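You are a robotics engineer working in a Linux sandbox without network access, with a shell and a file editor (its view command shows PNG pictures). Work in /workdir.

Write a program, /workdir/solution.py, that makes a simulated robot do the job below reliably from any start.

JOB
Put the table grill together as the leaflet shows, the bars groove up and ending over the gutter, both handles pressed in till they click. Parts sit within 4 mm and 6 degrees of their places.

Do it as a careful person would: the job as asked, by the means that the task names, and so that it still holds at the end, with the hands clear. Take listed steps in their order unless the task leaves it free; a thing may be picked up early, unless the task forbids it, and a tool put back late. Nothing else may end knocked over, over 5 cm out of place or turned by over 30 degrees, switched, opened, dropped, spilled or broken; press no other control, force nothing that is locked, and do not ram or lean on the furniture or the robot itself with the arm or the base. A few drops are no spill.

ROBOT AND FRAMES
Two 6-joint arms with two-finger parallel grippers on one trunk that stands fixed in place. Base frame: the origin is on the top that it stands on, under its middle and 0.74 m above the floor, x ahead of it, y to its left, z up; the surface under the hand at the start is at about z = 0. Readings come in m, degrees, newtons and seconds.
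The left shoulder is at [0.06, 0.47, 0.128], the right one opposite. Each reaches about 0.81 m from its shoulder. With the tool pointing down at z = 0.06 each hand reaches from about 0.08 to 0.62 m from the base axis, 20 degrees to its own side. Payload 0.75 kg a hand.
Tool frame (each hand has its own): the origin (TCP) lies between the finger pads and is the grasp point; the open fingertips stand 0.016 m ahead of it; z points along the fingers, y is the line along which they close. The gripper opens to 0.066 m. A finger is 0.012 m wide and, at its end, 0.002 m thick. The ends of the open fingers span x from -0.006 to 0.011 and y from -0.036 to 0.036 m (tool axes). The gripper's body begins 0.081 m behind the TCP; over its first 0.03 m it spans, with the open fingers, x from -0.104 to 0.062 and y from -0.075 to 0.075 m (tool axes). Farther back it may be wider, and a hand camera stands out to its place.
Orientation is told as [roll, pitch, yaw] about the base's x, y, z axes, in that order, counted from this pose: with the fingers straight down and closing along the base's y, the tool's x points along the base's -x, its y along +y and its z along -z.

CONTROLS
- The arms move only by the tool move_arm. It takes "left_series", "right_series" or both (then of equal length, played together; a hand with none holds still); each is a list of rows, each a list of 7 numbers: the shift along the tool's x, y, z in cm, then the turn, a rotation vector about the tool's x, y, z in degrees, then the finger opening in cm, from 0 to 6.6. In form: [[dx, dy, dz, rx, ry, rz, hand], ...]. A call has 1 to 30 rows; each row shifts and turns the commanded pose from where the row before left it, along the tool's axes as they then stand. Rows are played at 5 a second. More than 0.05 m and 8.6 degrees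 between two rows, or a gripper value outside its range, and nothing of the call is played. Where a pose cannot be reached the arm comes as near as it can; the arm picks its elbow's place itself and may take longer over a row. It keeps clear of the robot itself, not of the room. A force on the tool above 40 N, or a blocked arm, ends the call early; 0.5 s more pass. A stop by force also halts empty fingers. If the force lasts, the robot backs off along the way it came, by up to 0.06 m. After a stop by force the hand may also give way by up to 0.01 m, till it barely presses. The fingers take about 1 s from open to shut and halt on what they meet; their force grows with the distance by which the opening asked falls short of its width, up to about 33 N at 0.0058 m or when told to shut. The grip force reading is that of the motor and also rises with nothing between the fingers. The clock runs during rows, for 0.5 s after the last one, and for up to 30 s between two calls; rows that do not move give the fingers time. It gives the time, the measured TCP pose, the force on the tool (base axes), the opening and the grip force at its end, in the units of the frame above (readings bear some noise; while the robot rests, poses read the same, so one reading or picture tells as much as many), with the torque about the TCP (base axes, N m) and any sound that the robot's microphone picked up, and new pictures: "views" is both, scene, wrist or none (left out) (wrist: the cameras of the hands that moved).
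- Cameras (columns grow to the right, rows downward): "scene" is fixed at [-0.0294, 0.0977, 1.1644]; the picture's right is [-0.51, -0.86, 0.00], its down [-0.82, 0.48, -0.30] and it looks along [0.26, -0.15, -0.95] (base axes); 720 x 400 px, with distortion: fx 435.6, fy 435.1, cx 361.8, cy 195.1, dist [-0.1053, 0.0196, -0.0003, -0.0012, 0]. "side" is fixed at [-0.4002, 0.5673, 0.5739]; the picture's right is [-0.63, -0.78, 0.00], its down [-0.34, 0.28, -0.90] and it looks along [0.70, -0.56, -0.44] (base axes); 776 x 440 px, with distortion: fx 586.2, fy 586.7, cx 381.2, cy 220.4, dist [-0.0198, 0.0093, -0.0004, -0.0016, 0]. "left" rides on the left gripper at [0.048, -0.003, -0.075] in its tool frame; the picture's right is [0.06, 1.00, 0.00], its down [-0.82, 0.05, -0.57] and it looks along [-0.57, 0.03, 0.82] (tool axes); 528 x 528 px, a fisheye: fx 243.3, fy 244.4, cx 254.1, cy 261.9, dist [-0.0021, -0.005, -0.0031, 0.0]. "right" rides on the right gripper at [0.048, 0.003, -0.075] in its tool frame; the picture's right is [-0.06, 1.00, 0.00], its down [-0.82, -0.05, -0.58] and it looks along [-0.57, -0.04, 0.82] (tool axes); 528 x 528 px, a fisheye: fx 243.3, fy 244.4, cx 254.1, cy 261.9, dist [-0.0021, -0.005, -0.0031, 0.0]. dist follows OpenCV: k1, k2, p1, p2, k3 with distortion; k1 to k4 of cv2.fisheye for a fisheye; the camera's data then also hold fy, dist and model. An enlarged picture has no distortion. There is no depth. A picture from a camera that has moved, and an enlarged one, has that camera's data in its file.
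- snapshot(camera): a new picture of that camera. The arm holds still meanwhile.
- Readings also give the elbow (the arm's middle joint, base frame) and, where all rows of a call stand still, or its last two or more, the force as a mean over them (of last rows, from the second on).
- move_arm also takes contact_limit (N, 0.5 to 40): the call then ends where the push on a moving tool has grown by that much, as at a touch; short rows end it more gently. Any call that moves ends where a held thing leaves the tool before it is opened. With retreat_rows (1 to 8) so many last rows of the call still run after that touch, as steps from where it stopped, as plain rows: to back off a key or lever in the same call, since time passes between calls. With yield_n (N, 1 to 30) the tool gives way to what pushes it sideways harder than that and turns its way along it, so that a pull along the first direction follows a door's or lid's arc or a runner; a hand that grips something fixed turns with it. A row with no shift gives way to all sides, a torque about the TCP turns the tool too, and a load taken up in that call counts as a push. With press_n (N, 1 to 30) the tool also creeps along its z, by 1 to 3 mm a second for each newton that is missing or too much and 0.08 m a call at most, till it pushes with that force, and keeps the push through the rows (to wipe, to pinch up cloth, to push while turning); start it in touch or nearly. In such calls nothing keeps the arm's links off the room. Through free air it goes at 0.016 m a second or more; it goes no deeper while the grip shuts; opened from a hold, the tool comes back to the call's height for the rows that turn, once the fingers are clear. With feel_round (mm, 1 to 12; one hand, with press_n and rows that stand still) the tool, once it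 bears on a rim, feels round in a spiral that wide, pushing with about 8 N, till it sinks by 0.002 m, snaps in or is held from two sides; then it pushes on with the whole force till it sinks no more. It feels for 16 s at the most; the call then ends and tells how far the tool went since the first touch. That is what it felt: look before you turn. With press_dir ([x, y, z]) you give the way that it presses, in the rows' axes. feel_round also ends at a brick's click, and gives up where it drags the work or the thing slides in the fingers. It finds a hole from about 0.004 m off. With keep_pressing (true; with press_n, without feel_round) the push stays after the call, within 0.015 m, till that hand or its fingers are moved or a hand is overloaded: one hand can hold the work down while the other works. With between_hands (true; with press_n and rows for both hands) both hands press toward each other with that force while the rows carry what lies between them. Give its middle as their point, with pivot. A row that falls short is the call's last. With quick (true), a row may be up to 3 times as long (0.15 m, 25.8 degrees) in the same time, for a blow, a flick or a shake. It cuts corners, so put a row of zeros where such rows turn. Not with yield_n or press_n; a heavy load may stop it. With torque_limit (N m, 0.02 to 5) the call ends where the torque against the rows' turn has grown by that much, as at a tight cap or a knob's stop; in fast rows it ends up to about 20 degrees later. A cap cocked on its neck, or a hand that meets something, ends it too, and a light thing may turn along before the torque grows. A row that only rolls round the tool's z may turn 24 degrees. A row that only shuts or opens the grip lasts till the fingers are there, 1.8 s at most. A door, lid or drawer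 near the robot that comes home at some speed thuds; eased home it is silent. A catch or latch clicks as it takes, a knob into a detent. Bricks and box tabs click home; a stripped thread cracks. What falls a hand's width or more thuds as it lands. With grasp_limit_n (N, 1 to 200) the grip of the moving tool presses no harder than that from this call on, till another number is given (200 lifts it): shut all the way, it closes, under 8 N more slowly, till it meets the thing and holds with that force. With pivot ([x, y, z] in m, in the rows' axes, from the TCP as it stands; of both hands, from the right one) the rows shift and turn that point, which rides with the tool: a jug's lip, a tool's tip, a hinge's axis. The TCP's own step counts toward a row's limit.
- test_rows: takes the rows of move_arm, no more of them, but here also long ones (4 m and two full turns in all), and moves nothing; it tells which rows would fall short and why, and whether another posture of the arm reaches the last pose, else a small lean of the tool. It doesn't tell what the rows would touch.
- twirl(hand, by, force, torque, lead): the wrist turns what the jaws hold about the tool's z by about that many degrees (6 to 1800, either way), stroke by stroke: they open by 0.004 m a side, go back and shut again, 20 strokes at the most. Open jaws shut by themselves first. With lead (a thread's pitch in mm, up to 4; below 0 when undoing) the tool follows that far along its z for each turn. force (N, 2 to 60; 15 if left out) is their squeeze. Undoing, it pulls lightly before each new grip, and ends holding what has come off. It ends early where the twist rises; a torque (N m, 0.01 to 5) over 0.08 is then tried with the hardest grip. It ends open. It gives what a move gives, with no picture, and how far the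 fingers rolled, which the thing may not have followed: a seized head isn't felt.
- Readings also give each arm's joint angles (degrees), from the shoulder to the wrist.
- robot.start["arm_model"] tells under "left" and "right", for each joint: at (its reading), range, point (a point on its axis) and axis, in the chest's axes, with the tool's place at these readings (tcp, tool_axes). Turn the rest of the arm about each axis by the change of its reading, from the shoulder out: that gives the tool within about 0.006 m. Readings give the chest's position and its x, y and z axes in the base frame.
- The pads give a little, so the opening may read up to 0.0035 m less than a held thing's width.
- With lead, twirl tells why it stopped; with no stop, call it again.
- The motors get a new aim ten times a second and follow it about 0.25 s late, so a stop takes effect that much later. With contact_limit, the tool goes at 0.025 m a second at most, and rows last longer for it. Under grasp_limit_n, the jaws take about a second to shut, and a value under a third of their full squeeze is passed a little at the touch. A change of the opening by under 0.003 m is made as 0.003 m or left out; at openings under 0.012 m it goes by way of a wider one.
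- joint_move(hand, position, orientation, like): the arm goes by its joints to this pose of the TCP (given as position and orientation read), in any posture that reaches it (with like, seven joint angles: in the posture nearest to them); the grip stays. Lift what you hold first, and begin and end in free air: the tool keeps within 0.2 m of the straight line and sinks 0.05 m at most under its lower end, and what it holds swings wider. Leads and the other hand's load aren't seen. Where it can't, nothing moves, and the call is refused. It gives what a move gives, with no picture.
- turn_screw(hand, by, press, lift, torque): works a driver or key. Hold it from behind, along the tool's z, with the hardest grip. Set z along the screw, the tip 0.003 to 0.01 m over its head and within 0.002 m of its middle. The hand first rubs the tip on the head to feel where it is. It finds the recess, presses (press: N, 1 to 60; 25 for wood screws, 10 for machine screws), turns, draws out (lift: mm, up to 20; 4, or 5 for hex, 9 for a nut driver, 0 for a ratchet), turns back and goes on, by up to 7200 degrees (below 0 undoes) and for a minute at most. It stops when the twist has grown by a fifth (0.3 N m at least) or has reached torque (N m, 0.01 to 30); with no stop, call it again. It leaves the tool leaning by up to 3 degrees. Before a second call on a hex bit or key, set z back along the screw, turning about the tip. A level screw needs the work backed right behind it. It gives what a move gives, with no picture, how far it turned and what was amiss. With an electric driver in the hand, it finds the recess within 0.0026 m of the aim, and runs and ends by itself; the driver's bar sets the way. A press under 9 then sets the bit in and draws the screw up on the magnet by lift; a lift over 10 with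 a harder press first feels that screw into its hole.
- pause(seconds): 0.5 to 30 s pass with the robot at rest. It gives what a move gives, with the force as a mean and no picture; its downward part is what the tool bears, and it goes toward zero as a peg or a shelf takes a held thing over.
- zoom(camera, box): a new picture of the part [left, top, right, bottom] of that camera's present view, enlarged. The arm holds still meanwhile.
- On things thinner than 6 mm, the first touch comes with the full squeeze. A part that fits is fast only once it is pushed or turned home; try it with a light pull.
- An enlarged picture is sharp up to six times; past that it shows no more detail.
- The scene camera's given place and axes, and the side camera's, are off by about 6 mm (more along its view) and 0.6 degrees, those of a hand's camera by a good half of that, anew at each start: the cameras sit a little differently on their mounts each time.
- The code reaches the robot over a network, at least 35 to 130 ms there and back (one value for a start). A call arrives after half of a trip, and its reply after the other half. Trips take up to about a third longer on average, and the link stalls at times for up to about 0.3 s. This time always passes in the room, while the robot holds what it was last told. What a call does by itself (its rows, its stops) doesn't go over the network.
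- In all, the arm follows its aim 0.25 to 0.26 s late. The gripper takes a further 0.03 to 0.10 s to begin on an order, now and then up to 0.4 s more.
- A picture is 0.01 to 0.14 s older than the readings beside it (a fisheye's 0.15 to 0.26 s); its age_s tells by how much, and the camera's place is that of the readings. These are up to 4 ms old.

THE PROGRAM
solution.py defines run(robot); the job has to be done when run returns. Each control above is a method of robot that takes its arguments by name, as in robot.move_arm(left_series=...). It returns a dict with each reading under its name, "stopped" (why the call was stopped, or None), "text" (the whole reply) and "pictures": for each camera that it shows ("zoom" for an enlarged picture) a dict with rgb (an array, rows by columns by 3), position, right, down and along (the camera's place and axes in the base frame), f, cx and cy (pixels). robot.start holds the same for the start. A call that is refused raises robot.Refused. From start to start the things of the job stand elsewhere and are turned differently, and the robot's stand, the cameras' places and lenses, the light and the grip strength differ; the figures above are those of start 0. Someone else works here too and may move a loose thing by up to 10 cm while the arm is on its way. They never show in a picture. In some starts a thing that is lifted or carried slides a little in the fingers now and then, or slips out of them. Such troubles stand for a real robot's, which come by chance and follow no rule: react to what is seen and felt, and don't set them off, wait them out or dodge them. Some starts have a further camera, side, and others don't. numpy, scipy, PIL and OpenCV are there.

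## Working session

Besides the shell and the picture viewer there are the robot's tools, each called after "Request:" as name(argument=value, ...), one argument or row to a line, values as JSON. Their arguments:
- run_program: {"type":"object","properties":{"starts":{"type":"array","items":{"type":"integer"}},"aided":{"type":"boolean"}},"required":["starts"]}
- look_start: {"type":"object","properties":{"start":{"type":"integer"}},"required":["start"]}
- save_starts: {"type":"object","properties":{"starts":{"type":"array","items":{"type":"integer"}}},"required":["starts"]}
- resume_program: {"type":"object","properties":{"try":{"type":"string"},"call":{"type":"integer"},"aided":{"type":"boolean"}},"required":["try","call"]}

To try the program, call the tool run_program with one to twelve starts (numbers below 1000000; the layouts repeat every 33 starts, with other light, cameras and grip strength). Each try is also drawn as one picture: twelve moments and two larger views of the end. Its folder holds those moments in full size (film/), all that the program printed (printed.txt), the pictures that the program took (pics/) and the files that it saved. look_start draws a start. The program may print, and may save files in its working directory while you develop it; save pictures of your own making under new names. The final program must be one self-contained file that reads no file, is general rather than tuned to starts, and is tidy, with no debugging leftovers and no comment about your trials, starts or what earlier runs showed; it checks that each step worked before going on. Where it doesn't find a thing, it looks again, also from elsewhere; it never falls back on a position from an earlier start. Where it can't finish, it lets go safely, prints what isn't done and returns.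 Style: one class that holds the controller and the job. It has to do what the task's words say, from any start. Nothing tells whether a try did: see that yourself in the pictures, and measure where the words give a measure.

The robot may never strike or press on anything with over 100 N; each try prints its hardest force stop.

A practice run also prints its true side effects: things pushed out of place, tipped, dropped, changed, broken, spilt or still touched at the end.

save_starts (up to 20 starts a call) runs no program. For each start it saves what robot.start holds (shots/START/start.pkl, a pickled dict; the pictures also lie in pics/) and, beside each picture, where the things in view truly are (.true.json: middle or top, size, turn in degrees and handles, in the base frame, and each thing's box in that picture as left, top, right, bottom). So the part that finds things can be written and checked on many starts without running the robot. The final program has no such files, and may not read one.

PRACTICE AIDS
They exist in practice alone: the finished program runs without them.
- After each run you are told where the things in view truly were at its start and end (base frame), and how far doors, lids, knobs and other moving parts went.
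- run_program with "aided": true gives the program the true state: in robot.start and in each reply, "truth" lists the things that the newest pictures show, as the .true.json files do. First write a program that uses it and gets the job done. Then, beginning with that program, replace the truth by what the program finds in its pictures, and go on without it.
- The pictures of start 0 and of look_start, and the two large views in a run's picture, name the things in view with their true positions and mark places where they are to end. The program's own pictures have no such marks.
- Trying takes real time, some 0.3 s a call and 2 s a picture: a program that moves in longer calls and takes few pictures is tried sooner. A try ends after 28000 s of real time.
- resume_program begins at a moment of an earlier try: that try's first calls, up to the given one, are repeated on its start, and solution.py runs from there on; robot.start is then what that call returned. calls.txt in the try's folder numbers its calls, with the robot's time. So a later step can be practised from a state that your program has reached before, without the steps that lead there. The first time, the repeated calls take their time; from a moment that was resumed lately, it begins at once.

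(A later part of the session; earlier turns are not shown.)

```bash
cd /workdir && ls && wc -l src/*.py
```

```text
data
pics
runs
shots
solution.py
src
src_029
src_030
src_032
src_034
src_039
start0
tools
   353 src/a_geom.py
    81 src/b_parts.py
   173 src/c_arm.py
   349 src/d_find.py
   103 src/e_steps.py
  1068 src/f_job.py
  2127 total
```

```bash
cd /workdir && cat src/f_job.py | sed -n 1,420p
```

```text
# ---------------------------------------------------------------- the controller and the job

FRICTION = np.array([0.3, 0.65, 0.46, 0.22, 0.18, 0.35]) * DEG
STIFFNESS = np.array([100, 300, 220, 75, 100, 30])
CAMERA_NOISE = spread(0.4, 0.12)
WIDE_OPEN = 0.066
STAND_OFF = 0.055
TABLE = (np.array([0.03, -0.68]), np.array([0.78, 0.72]))
CRAMPED, HAND_OVER, PUT_DOWN = 5.0, 6.0, 18.0
PATIENCE = 12


class Trouble(Exception):
    """Something did not go as planned."""


class Lost(Trouble):
    """A thing is not where it was thought to be."""


def backed(T, distance=STAND_OFF):
    return T @ pose([0, 0, -distance])


def raised(T, height):
    return pose(UP * height) @ T


def among(thing, things):
    return any(thing is other for other in things)


class GrillBuilder:
    """Finds the parts, calibrates both arms on the firebox and builds the grill step by step."""

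    def __init__(self, robot):
        self.robot, self.rng = robot, np.random.default_rng(0)
        self.hands = [self.make_hand("left", 0), self.make_hand("right", 18)]
        self.furniture = [(MAST, np.eye(4))] + [(FOOT, pose(h.arm.shoulder * [1, 1, 0])) for h in self.hands]
        self.things, self.placed, self.phantoms, self.firebox = [], {}, [], None
        self.scene_error, self.first_views, self.last_sights = np.eye(4), [], collections.deque(maxlen=12)
        self.clicked, self.fallen, self.failures = False, [], 0
        deviations = np.r_[np.array([1.2, 1.2, 1.2, 3, 3, 3]) * DEG, [4 * MM] * 3, [0.6 * DEG] * 3,
                           [4 * MM] * 3, [0.7 * DEG] * 3]
        self.covariance = np.diag(np.r_[deviations, deviations, [1e-5] * 6] ** 2)

    def make_hand(self, name, first):
        start = self.robot.start
        arm, T, lens = arm_geometry(start, name), read_pose(start, name), make_view(start["pictures"][name])
        return Record(name=name, arm=arm, lens=lens, q=inverse(arm, T)[0], lag=np.zeros(6), opening=WIDE_OPEN,
                      gap=WIDE_OPEN, inverted=False, load=None, hold=None, width=0.0, anchors=0, offsets=np.zeros(6), base=np.eye(4),
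                      eye=inv(T) @ lens.T, span=slice(first, first + 18), side=np.sign(arm.shoulder[1]))

    def other(self, hand):
        return self.hands[hand is self.hands[0]]

    # ------------------------------------------------------------ where everything is

    def tool(self, hand, q=None):
        return hand.base @ forward(hand.arm, hand.q if q is None else q)[0]

    def joints_for(self, hand, T):
        return inverse(hand.arm, inv(hand.base) @ T)

    def note(self, reply):
        """Takes in the readings. The joints trail their aims by `lag`."""
        self.clicked |= bool(re.search(r"heard.*(snap|click)", reply["text"]))
        for hand in self.hands:
            q = inverse(hand.arm, read_pose(reply, hand.name))[0] + hand.offsets
            hand.q, hand.lag = q, hand.lag + hand.q - q
            hand.gap, angles = reply[hand.name + "_finger_gap"], np.array(reply[hand.name + "_joint angles"])[JOINTS]
            hand.inverted = angles[2] * DEG < ELBOW_SET_OFF or angles[4] < 0
            hand.force = np.array(reply.get(hand.name + "_mean force", reply[hand.name + "_ft_force"]))
            if hand.load:
                hand.load.T = self.tool(hand) @ hand.hold

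    def solids(self, *without):
        return [(SHAPES[t.kind], t.T) for t in self.things if not among(t, without)]

    def arm_solids(self, hand, q=None):
        q = hand.q if q is None else q
        return gripper_solids(self.tool(hand, q), hand.gap) + link_solids(hand.arm, q)

    def nearest_hand(self, T):
        return min(self.hands, key=lambda hand: norm(T[:3, 3] - hand.arm.shoulder))

    def loose(self, kind):
        return [t for t in self.things if t.kind == kind and not among(t, self.placed.values())]

    def forget(self, thing):
        self.things = [t for t in self.things if t is not thing]

    def rooms(self, hand, q, gap=0.0):
        """How far the arm and its load stay from the table and from each other thing, at the joint angles q."""
        T = self.tool(hand, q)
        spheres = [gripper_spheres(T, max(hand.gap, hand.opening, gap)), forearm_spheres(hand.arm, q)]
        if hand.load:
            spheres.append(shape_spheres(SHAPES[hand.load.kind], T @ hand.hold))
        spheres = np.concatenate(spheres, -2)
        solids = self.solids(hand.load) + self.furniture + self.arm_solids(self.other(hand))
        return np.concatenate([clearances(spheres, solids), height_of(spheres)[..., None]], -1)

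    # ------------------------------------------------------------ moving

    def send(self, hand, aims):
        """Leads the joints' aims from the first of these through the others, never near a straight elbow or wrist."""
        aims = [aims[0], *np.clip(aims[1:], *(hand.arm.limits + [-5 * DEG, 5 * DEG]).T)]
        rows = rows_through(forward(hand.arm, np.array(aims) - hand.offsets)[0], hand.opening)
        for first in range(0, len(rows), 30):
            reply = self.robot.move_arm(**{hand.name + "_series": rows[first:first + 30]})
            if reply["stopped"]:
                break
        hand.lag, was_inverted = aims[-1] - hand.q, hand.inverted
        self.note(reply)
        if reply["stopped"]:
            hand.lag = np.zeros(6)
        for each in self.hands:
            if each.load and each.gap < max(each.width - 0.006, 0.4 * each.width):
                self.fallen, each.load = [each.load], None
                self.forget(self.fallen[0])
                raise Lost(f"the {self.fallen[0].kind} has slipped out of the fingers")
        if reply["stopped"] or hand.inverted > was_inverted:
            raise Trouble(reply["stopped"] or "the arm has changed its posture")

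    def play(self, hand, path, still=0, unload=False):
        """Runs through joint angles, aiming past each by the joints' friction. To unload is to give up a push."""
        q, lag = hand.q, np.clip(hand.lag, -FRICTION, FRICTION)
        aims, run = [q + (hand.lag if unload else lag)], np.zeros(6)
        for target in path:
            moves, way = np.abs(target - q) > 0.08 * DEG, np.sign(target - q)
            run = np.where(moves, (way * run > 0) * run + target - q, run)
            q, lag = np.where(moves, target, q), np.where(moves, way * np.maximum(way * lag, 0.85 * FRICTION), lag)
            aims.append(q + lag)
        self.send(hand, aims + aims[-1:] * still)
        hand.lag = np.where(np.abs(run) > 3 * DEG, np.sign(run) * FRICTION, hand.lag)

    def bear_down(self, hand, force):
        """With the fingertips on something, aims the joints so far past it that they push straight down so hard."""
        T, axes, points = forward(hand.arm, hand.q)
        torques = np.cross(axes, T[:3, 3] + 16 * MM * T[:3, 2] - points) @ (hand.force - force * UP)
        self.send(hand, [hand.q + hand.lag + share * torques / STIFFNESS for share in (0, 0.4, 0.8, 0.8, 0.8, 0.8, 0.8)])

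    def follow(self, hand, corners, stride, **options):
        """Goes along a line through joint angles, easing in and out, with rows no longer than stride."""
        dense = np.vstack([np.linspace(a, b, 12, endpoint=False) for a, b in zip([hand.q, *corners], corners)]
                          + [corners[-1]])
        T = forward(hand.arm, dense)[0]
        length = np.r_[0, np.cumsum(separation(T[1:], T[:-1], 0.28) + 1e-9)]
        calls = int(length[-1] / (20 * stride)) + 1
        for k in range(calls):
            count = int(length[-1] / calls / stride) + 2
            paces = np.minimum(np.minimum(np.arange(1, count + 3), np.arange(count + 2, 0, -1)), 3)
            marks = (k + np.cumsum(paces) / paces.sum()) * length[-1] / calls
            self.play(hand, np.column_stack([np.interp(marks, length, angles) for angles in dense.T]), **options)

    def glide(self, hand, T, stride=0.012, **options):
        """Goes straight to the tool pose T."""
        start = self.tool(hand)
        twist = twist_between(start, T)
        q, slack = self.joints_for(hand, np.array([nudged(start, twist * u) for u in np.linspace(0.2, 1, 5)]))
        if slack.min() < -6 * DEG:
            raise Trouble("out of reach")
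        self.follow(hand, q, stride, **options)

    def settle(self, hand, T, tolerance=1.0 * MM, tries=3):
        """Corrects what the soft joints left over, sideways more finely than along the fingers."""
        pushed = np.zeros(3)
        for _ in range(tries):
            miss = twist_between(self.tool(hand), T)
            pushed += miss[:3]
            if norm(miss * [1, 1, 0.4, 0.04, 0.04, 0.08]) < tolerance:
                break
            if norm(pushed) > 0.012 and norm(hand.force) > 14:
                raise Trouble("the hand is held back")
            if norm(miss * [1, 1, 1, 0.2, 0.2, 0.2]) > 0.015:
                self.glide(hand, T)
            else:
                self.play(hand, [hand.q + 0.85 * (self.joints_for(hand, T)[0] - hand.q)])

    def route(self, hand, goal, tries=700):
        """Corners of a way to the joint angles `goal` that soon gains room from everything, and keeps it.

        Branches are grown from both ends, upward first, till two of them can be joined.
        """
        ends = self.tool(hand, np.array([hand.q, goal]))
        given = np.minimum(self.rooms(hand, np.array([hand.q, goal])), 0.031)[:, None] - 0.003
        least_slack, slope, most = min(self.joints_for(hand, ends)[1].min(), 0) - DEG, 0.35, 0.028

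        def is_free(a, b):
            path = np.linspace(a, b, int(np.abs(b - a).max() / 0.04) + 3)
            T = self.tool(hand, path)
            again, slack = self.joints_for(hand, T)
            need = np.minimum((given + slope * separation(ends[:, None], T, 0.1)[..., None]).min(0), most)
            return (slack.min() > least_slack and np.abs(again - path).max() < 0.01
                    and all((self.rooms(hand, path[part]) >= need[part]).all() for part in (slice(-1, 0, -5), slice(None))))

        if is_free(hand.q, goal):
            return [goal]
        trees, lift = ([[hand.q]], [[goal]]), np.array([0, -1, 0, 0, 0.4, 0])
        for k in range(tries):
            slope, most = (slope, most) if k < 250 else (0.12, 0.02)
            own, others = trees[k % 2], trees[1 - k % 2]
            branch = own[self.rng.integers(len(own)) if k > 3 else 0]
            size = (0.12, 0.3)[k // 2] if k < 4 else self.rng.choice([0.06, 0.15, 0.4])
            branch = branch + [branch[-1] + size * (lift if k < 4 else 0.6 * lift + self.rng.normal(size=6))]
            if not is_free(*branch[-2:]):
                continue
            own.append(branch)
            for other in sorted(others, key=lambda way: len(way) + norm(way[-1] - branch[-1]))[:3]:
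                if is_free(branch[-1], other[-1]):
                    way = (branch + other[::-1])[::-1 if k % 2 else 1]
                    for n in range(len(way) - 2, 0, -1):
                        if is_free(way[n - 1], way[n + 1]):
                            del way[n]
                    return way[1:]
        raise Trouble("no free way")

    def travel(self, hand, T, still=0):
        self.follow(hand, self.route(hand, self.joints_for(hand, T)[0]), 0.028 if hand.load else 0.034, still=still)

    def retire(self, hand, out_of_sight=False):
        """Takes the arm out of the other's way, or right out of the scene camera's view of the table."""
        place, yaw = ((-0.02, 0.8, 0.25), 100) if out_of_sight else ((0.33, 0.5, 0.3), 0)
        T = pose(np.array(place) * [1, hand.side, 1], about(2, hand.side * yaw * DEG) @ DOWN_AXES)
        if norm((self.tool(hand) - T)[:3, 3]) > 0.03:
            self.travel(hand, T)

    def unbend(self, hand):
        """Brings an arm whose elbow or wrist has gone over to the other side back into the usual posture."""
        T = pose([0.33, 0.4 * hand.side, 0.33], DOWN_AXES)
        like = np.insert(inverse(hand.arm, T)[0] * hand.arm.signs / DEG, 2, 0)
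        self.note(self.robot.joint_move(hand=hand.name, position=T[:3, 3].tolist(), orientation=[0, 0, 0], like=like.tolist()))
        hand.lag = np.zeros(6)

    def open_to(self, hand, opening):
        hand.opening = float(np.clip(opening, 0.012, WIDE_OPEN))
        if abs(hand.gap - hand.opening) > 0.002:
            self.play(hand, [], still=2)

    # ------------------------------------------------------------ looking

    def sight(self, hand, view, q, subject):
        """What a picture from this hand's camera at q can show of the subject."""
        hands = gripper_solids(self.tool(hand, q), hand.gap) + self.arm_solids(self.other(hand))
        solids = [(shape, T) for shape, T in self.solids(subject) if norm((T - subject.T)[:2, 3]) < 0.3]
        return Record(view=view, camera=self.tool(hand, q) @ hand.eye, doubt=None, hands=hands, blockers=hands + solids)

    def sensitivity(self, hand, q):
        """How the firebox's apparent pose, seen at q, hangs on the calibration; and that pose's covariance."""
        T, axes, points = forward(hand.arm, q)
        camera, spot = hand.base @ T @ hand.eye, self.firebox.T[:3, 3]
        H, from_camera = np.zeros((6, 42)), lever(spot - camera[:3, 3])
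        H[:, 36:] = np.eye(6)
        H[:, hand.span] = -np.hstack([np.vstack([np.cross(axes, spot - points).T, axes.T]),
                                      lever(spot - hand.arm.shoulder), from_camera @ np.kron(np.eye(2), T[:3, :3])])
        return H, H @ self.covariance @ H.T + from_camera @ CAMERA_NOISE @ from_camera.T

    def loosen_firebox(self, shift_mm, turn_deg):
        self.covariance[36:, 36:] += spread((shift_mm, shift_mm, 0), (0, 0, turn_deg))

    def anchor(self, hand, view):
        """Improves the calibration by the firebox in a new picture. Gives the camera's pose, or None."""
        H, S = self.sensitivity(hand, hand.q)
        sight = self.sight(hand, view, hand.q, self.firebox)
        doubt = np.sqrt(np.trace(S[:3, :3]))
        fit = fit_pose([sight], SHAPES["firebox"], self.firebox.T, S, tries=300 if doubt > 0.006 else 32)
        if fit.count < 60 or min(fit.support, fit.firmness) < 0.45:
            return None
        hand.anchors += 1
        gain = self.covariance @ H.T @ inv(S)
        change = gain @ twist_between(self.firebox.T, fit.T)
        self.covariance -= gain @ (S - inv(inv(S) + fit.information)) @ gain.T
        moved = nudged(self.firebox.T, change[36:]) @ inv(self.firebox.T)
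        for thing in (self.firebox, *self.placed.values()):
            thing.T = moved @ thing.T
        for earlier in self.last_sights:
            earlier.camera = moved @ earlier.camera
        for each in self.hands:
            joints, base, eye = change[each.span].reshape(3, 6)
            each.offsets, each.q, each.eye = each.offsets + joints, each.q + joints, nudged(each.eye, eye)
            each.base = nudged(pose(each.arm.shoulder), base) @ pose(-each.arm.shoulder) @ each.base
        return self.firebox.T @ inv(fit.T) @ sight.camera

    def look(self, hand, subject, closely=True):
        """Takes a picture from where the hand is, enlarged if the subject is small in it."""
        view = make_view(self.robot.snapshot(camera=hand.name)["pictures"][hand.name])
        camera = self.firebox and self.anchor(hand, view)
        sight = self.sight(hand, view, hand.q, subject)
        sight.anchored, sight.wide = camera is not None, view
        sight.camera, sight.doubt = (camera, CAMERA_NOISE) if sight.anchored else (sight.camera, 6 * CAMERA_NOISE)
        self.last_sights += [sight] * sight.anchored
        points = apply(inv(sight.camera) @ subject.T, SHAPES[subject.kind].corners)
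        pixels = project(view, points)
        size = max(np.ptp(pixels, axis=0).max() * 1.3, 0.2 * view.f[0] / norm(points.mean(0)))
        corners = (pixels.min(0) + pixels.max(0)) / 2 + np.array([[-0.5], [0.5]]) * size
        if closely and size < 300 and in_view(view, corners.mean(0), 90):
            area = np.clip(corners, 0, view.size).astype(int).ravel().tolist()
            sight.view = make_view(self.robot.zoom(camera=hand.name, box=area)["pictures"]["zoom"])
        return sight

    def telling(self, sight, subject):
        """What a sight would tell about the subject's pose, as an information matrix."""
        mid, half = seen_pieces(sight, SHAPES[subject.kind], subject.T)
        if len(mid) < 8:
            return np.zeros((6, 6))
        *_, jacobian, weight = edge_motion(sight.view, sight.camera, mid, half, subject.T[:3, 3])
        from_camera = lever(subject.T[:3, 3] - sight.camera[:3, 3])
        edges = (jacobian.T * weight) @ jacobian / 6 + 1e-6 * np.eye(6)
        return inv(inv(edges) + from_camera @ CAMERA_NOISE @ from_camera.T)

    def go_and_look(self, hand, subject, earlier=(), distances=(0.16, 0.26), lowest=35, margin=0.03):
        """Goes to the free place from which a picture adds most to what is known of the subject, and takes it."""
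        count, rng = 1500, self.rng
        far = rng.uniform(*distances, count) + 0.2 * (rng.random(count) < 0.3) * rng.random(count)
        aim = about(2, rng.uniform(0, 2 * np.pi, count)) @ about(1, np.arccos(rng.uniform(-1, -np.sin(lowest * DEG), count)))
        cameras = pose(middle_of(subject.kind, subject.T) - far[:, None] * aim[..., 2],
                       aim @ about(2, rng.uniform(0, 2 * np.pi, count)) @ about(0, -rng.uniform(0.15, 0.5, count)))
        q, slack = self.joints_for(hand, cameras @ inv(hand.eye))
        cost = 0.35 * np.abs(q - hand.q).max(1) + 8 * np.maximum(far - distances[1], 0)
        order = [k for k in np.argsort(cost + 0.8 * rng.random(count)) if slack[k] > 3 * DEG][:90]
        order = [k for k, room in zip(order, self.rooms(hand, q[order], WIDE_OPEN) if order else ())
                 if room.min() > margin][:20]
        prior = inv(inv(spread(5, 5)) + sum(self.telling(sight, subject) for sight in earlier))
        merits = []
        for k in order:
            doubt = self.sensitivity(hand, q[k])[1] if subject is self.firebox else prior
            told = self.telling(self.sight(hand, hand.lens, q[k], subject), subject)
            merits.append(np.linalg.slogdet(np.eye(6) + doubt @ told)[1] / 2 - cost[k])
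        for best in np.argsort(merits)[::-1][:4]:
            try:
                way = self.route(hand, q[order[best]], 60)
            except Trouble:
                continue
            self.follow(hand, way, 0.034, still=2)
            self.open_to(hand, WIDE_OPEN)
            return self.look(hand, subject, closely=subject is not self.firebox)
        raise Trouble(f"no place to see the {subject.kind} from")

    def scan(self):
        """A chart of the table from the scene camera, with both arms out of the way: the whole, then enlarged parts."""
        for hand in self.hands:
            self.retire(hand, out_of_sight=True)
        views = [make_view(self.robot.snapshot(camera="scene")["pictures"]["scene"])]
        whole = views[0]
        grid = np.stack(np.meshgrid(*(np.arange(a, b, 0.02) for a, b in zip(*TABLE)), [0.0]), -1).reshape(-1, 3)
        pixels = project(whole, apply(inv(whole.T), grid))
        pixels = pixels[in_view(whole, pixels, 0)]
        size = whole.size / np.clip(whole.T[2, 3] / whole.f[0] / 0.0008, 2, 6)

        def starts(values, axis):
            count = int(max(0, np.ceil((np.ptp(values) - size[axis]) / (size[axis] - 8)))) + 1
            return np.linspace(values.min(), values.max() - size[axis], count).clip(0, whole.size[axis] - size[axis])

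        for y in starts(pixels[:, 1], 1):
            for x in starts(pixels[np.abs(pixels[:, 1] - y - size[1] / 2) < size[1] / 2 + 3, 0], 0):
                area = [int(x), int(y), int(x + size[0]), int(y + size[1])]
                views.append(make_view(self.robot.zoom(camera="scene", box=area)["pictures"]["zoom"]))
        for view in views:
            view.T = self.scene_error @ view.T
        chart = make_chart(views, *TABLE)
        if self.first_views:
            earlier = [Record(**vars(first) | {"T": view.T}) for first, view in zip(self.first_views, views)]
            chart.vacant = unchanged(chart, make_chart(earlier, *TABLE)) * uncovered(chart, self.things)
        return chart

    def take_stock(self, kind):
        """Finds anew everything that is not built in, and searches on where a part of this kind is missing."""
        steady = self.placed and self.sight_firebox()
        chart = self.scan()
        known = [t for t in self.things if t.kind == "leaflet"] or find_leaflet(chart)
        seen = [] if steady else survey(chart, {"firebox": 1}, known)
        if not steady:
            self.adopt((seen or self.look_around("firebox"))[0])
        known += [self.firebox, *self.placed.values()]
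        found = survey(chart, {each: count - sum(t.kind == each for t in known) for each, count in STOCK.items()}, known)
        for thing in found:
            before = next((t for t in self.things if alike(t, thing)), None)
            thing.merit = before.merit if before else 30 * bool(self.things)
        found = [t for t in found if not any(alike(t, phantom) for phantom in self.phantoms)]
        short = [each for each, count in STOCK.items()
                 if sum(t.kind == each for t in known + [t for t in found if t.score > 0.6]) < count]
        missed = [t for t in self.things if t.kind in short and not among(t, known) and not any(alike(t, f, 0.03) for f in found)]
        self.things = known + found + missed
        self.first_views = self.first_views or chart.views
        if not steady:
            self.calibrate()
        if seen:
            error = level(self.firebox.T) @ inv(level(seen[0].T))
            self.scene_error = error @ self.scene_error
            for thing in found:
                thing.T = error @ thing.T
        if sum(t.kind == kind for t in self.things) < STOCK[kind]:
            self.seek(kind, chart)
        if sum(t.kind == kind for t in self.things) >= STOCK[kind] and self.placed:
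            self.check_grill()

    def adopt(self, found):
        """Takes a find for the firebox, with all that is built into it."""
        self.firebox = Record(kind="firebox", T=level(found.T))
        for thing in self.placed.values():
            thing.T = self.firebox.T @ thing.within
        self.loosen_firebox(12, 1.5)

    def calibrate(self):
        """Learns each arm's errors, and the firebox's place, from pictures of the firebox."""
        for hand in self.hands:
            self.retire(hand)
            good, needed = 0, max(8 - hand.anchors, 2)
            for _ in range(2 * needed + 2):
                if good < needed:
                    distances, margin = ((0.22, 0.34), 0.03) if good > 1 else ((0.3, 0.36), 0.039)
                    good += self.go_and_look(hand, self.firebox, (), distances, 40, margin).anchored
            self.retire(hand)
            if good < 0.6 * needed:
                raise Lost("the firebox is not where it was seen")

    def sight_firebox(self):
        """Two sights of the firebox, if it still stands about where it stood."""
        sights = []
        for hand in self.hands * 2:
```

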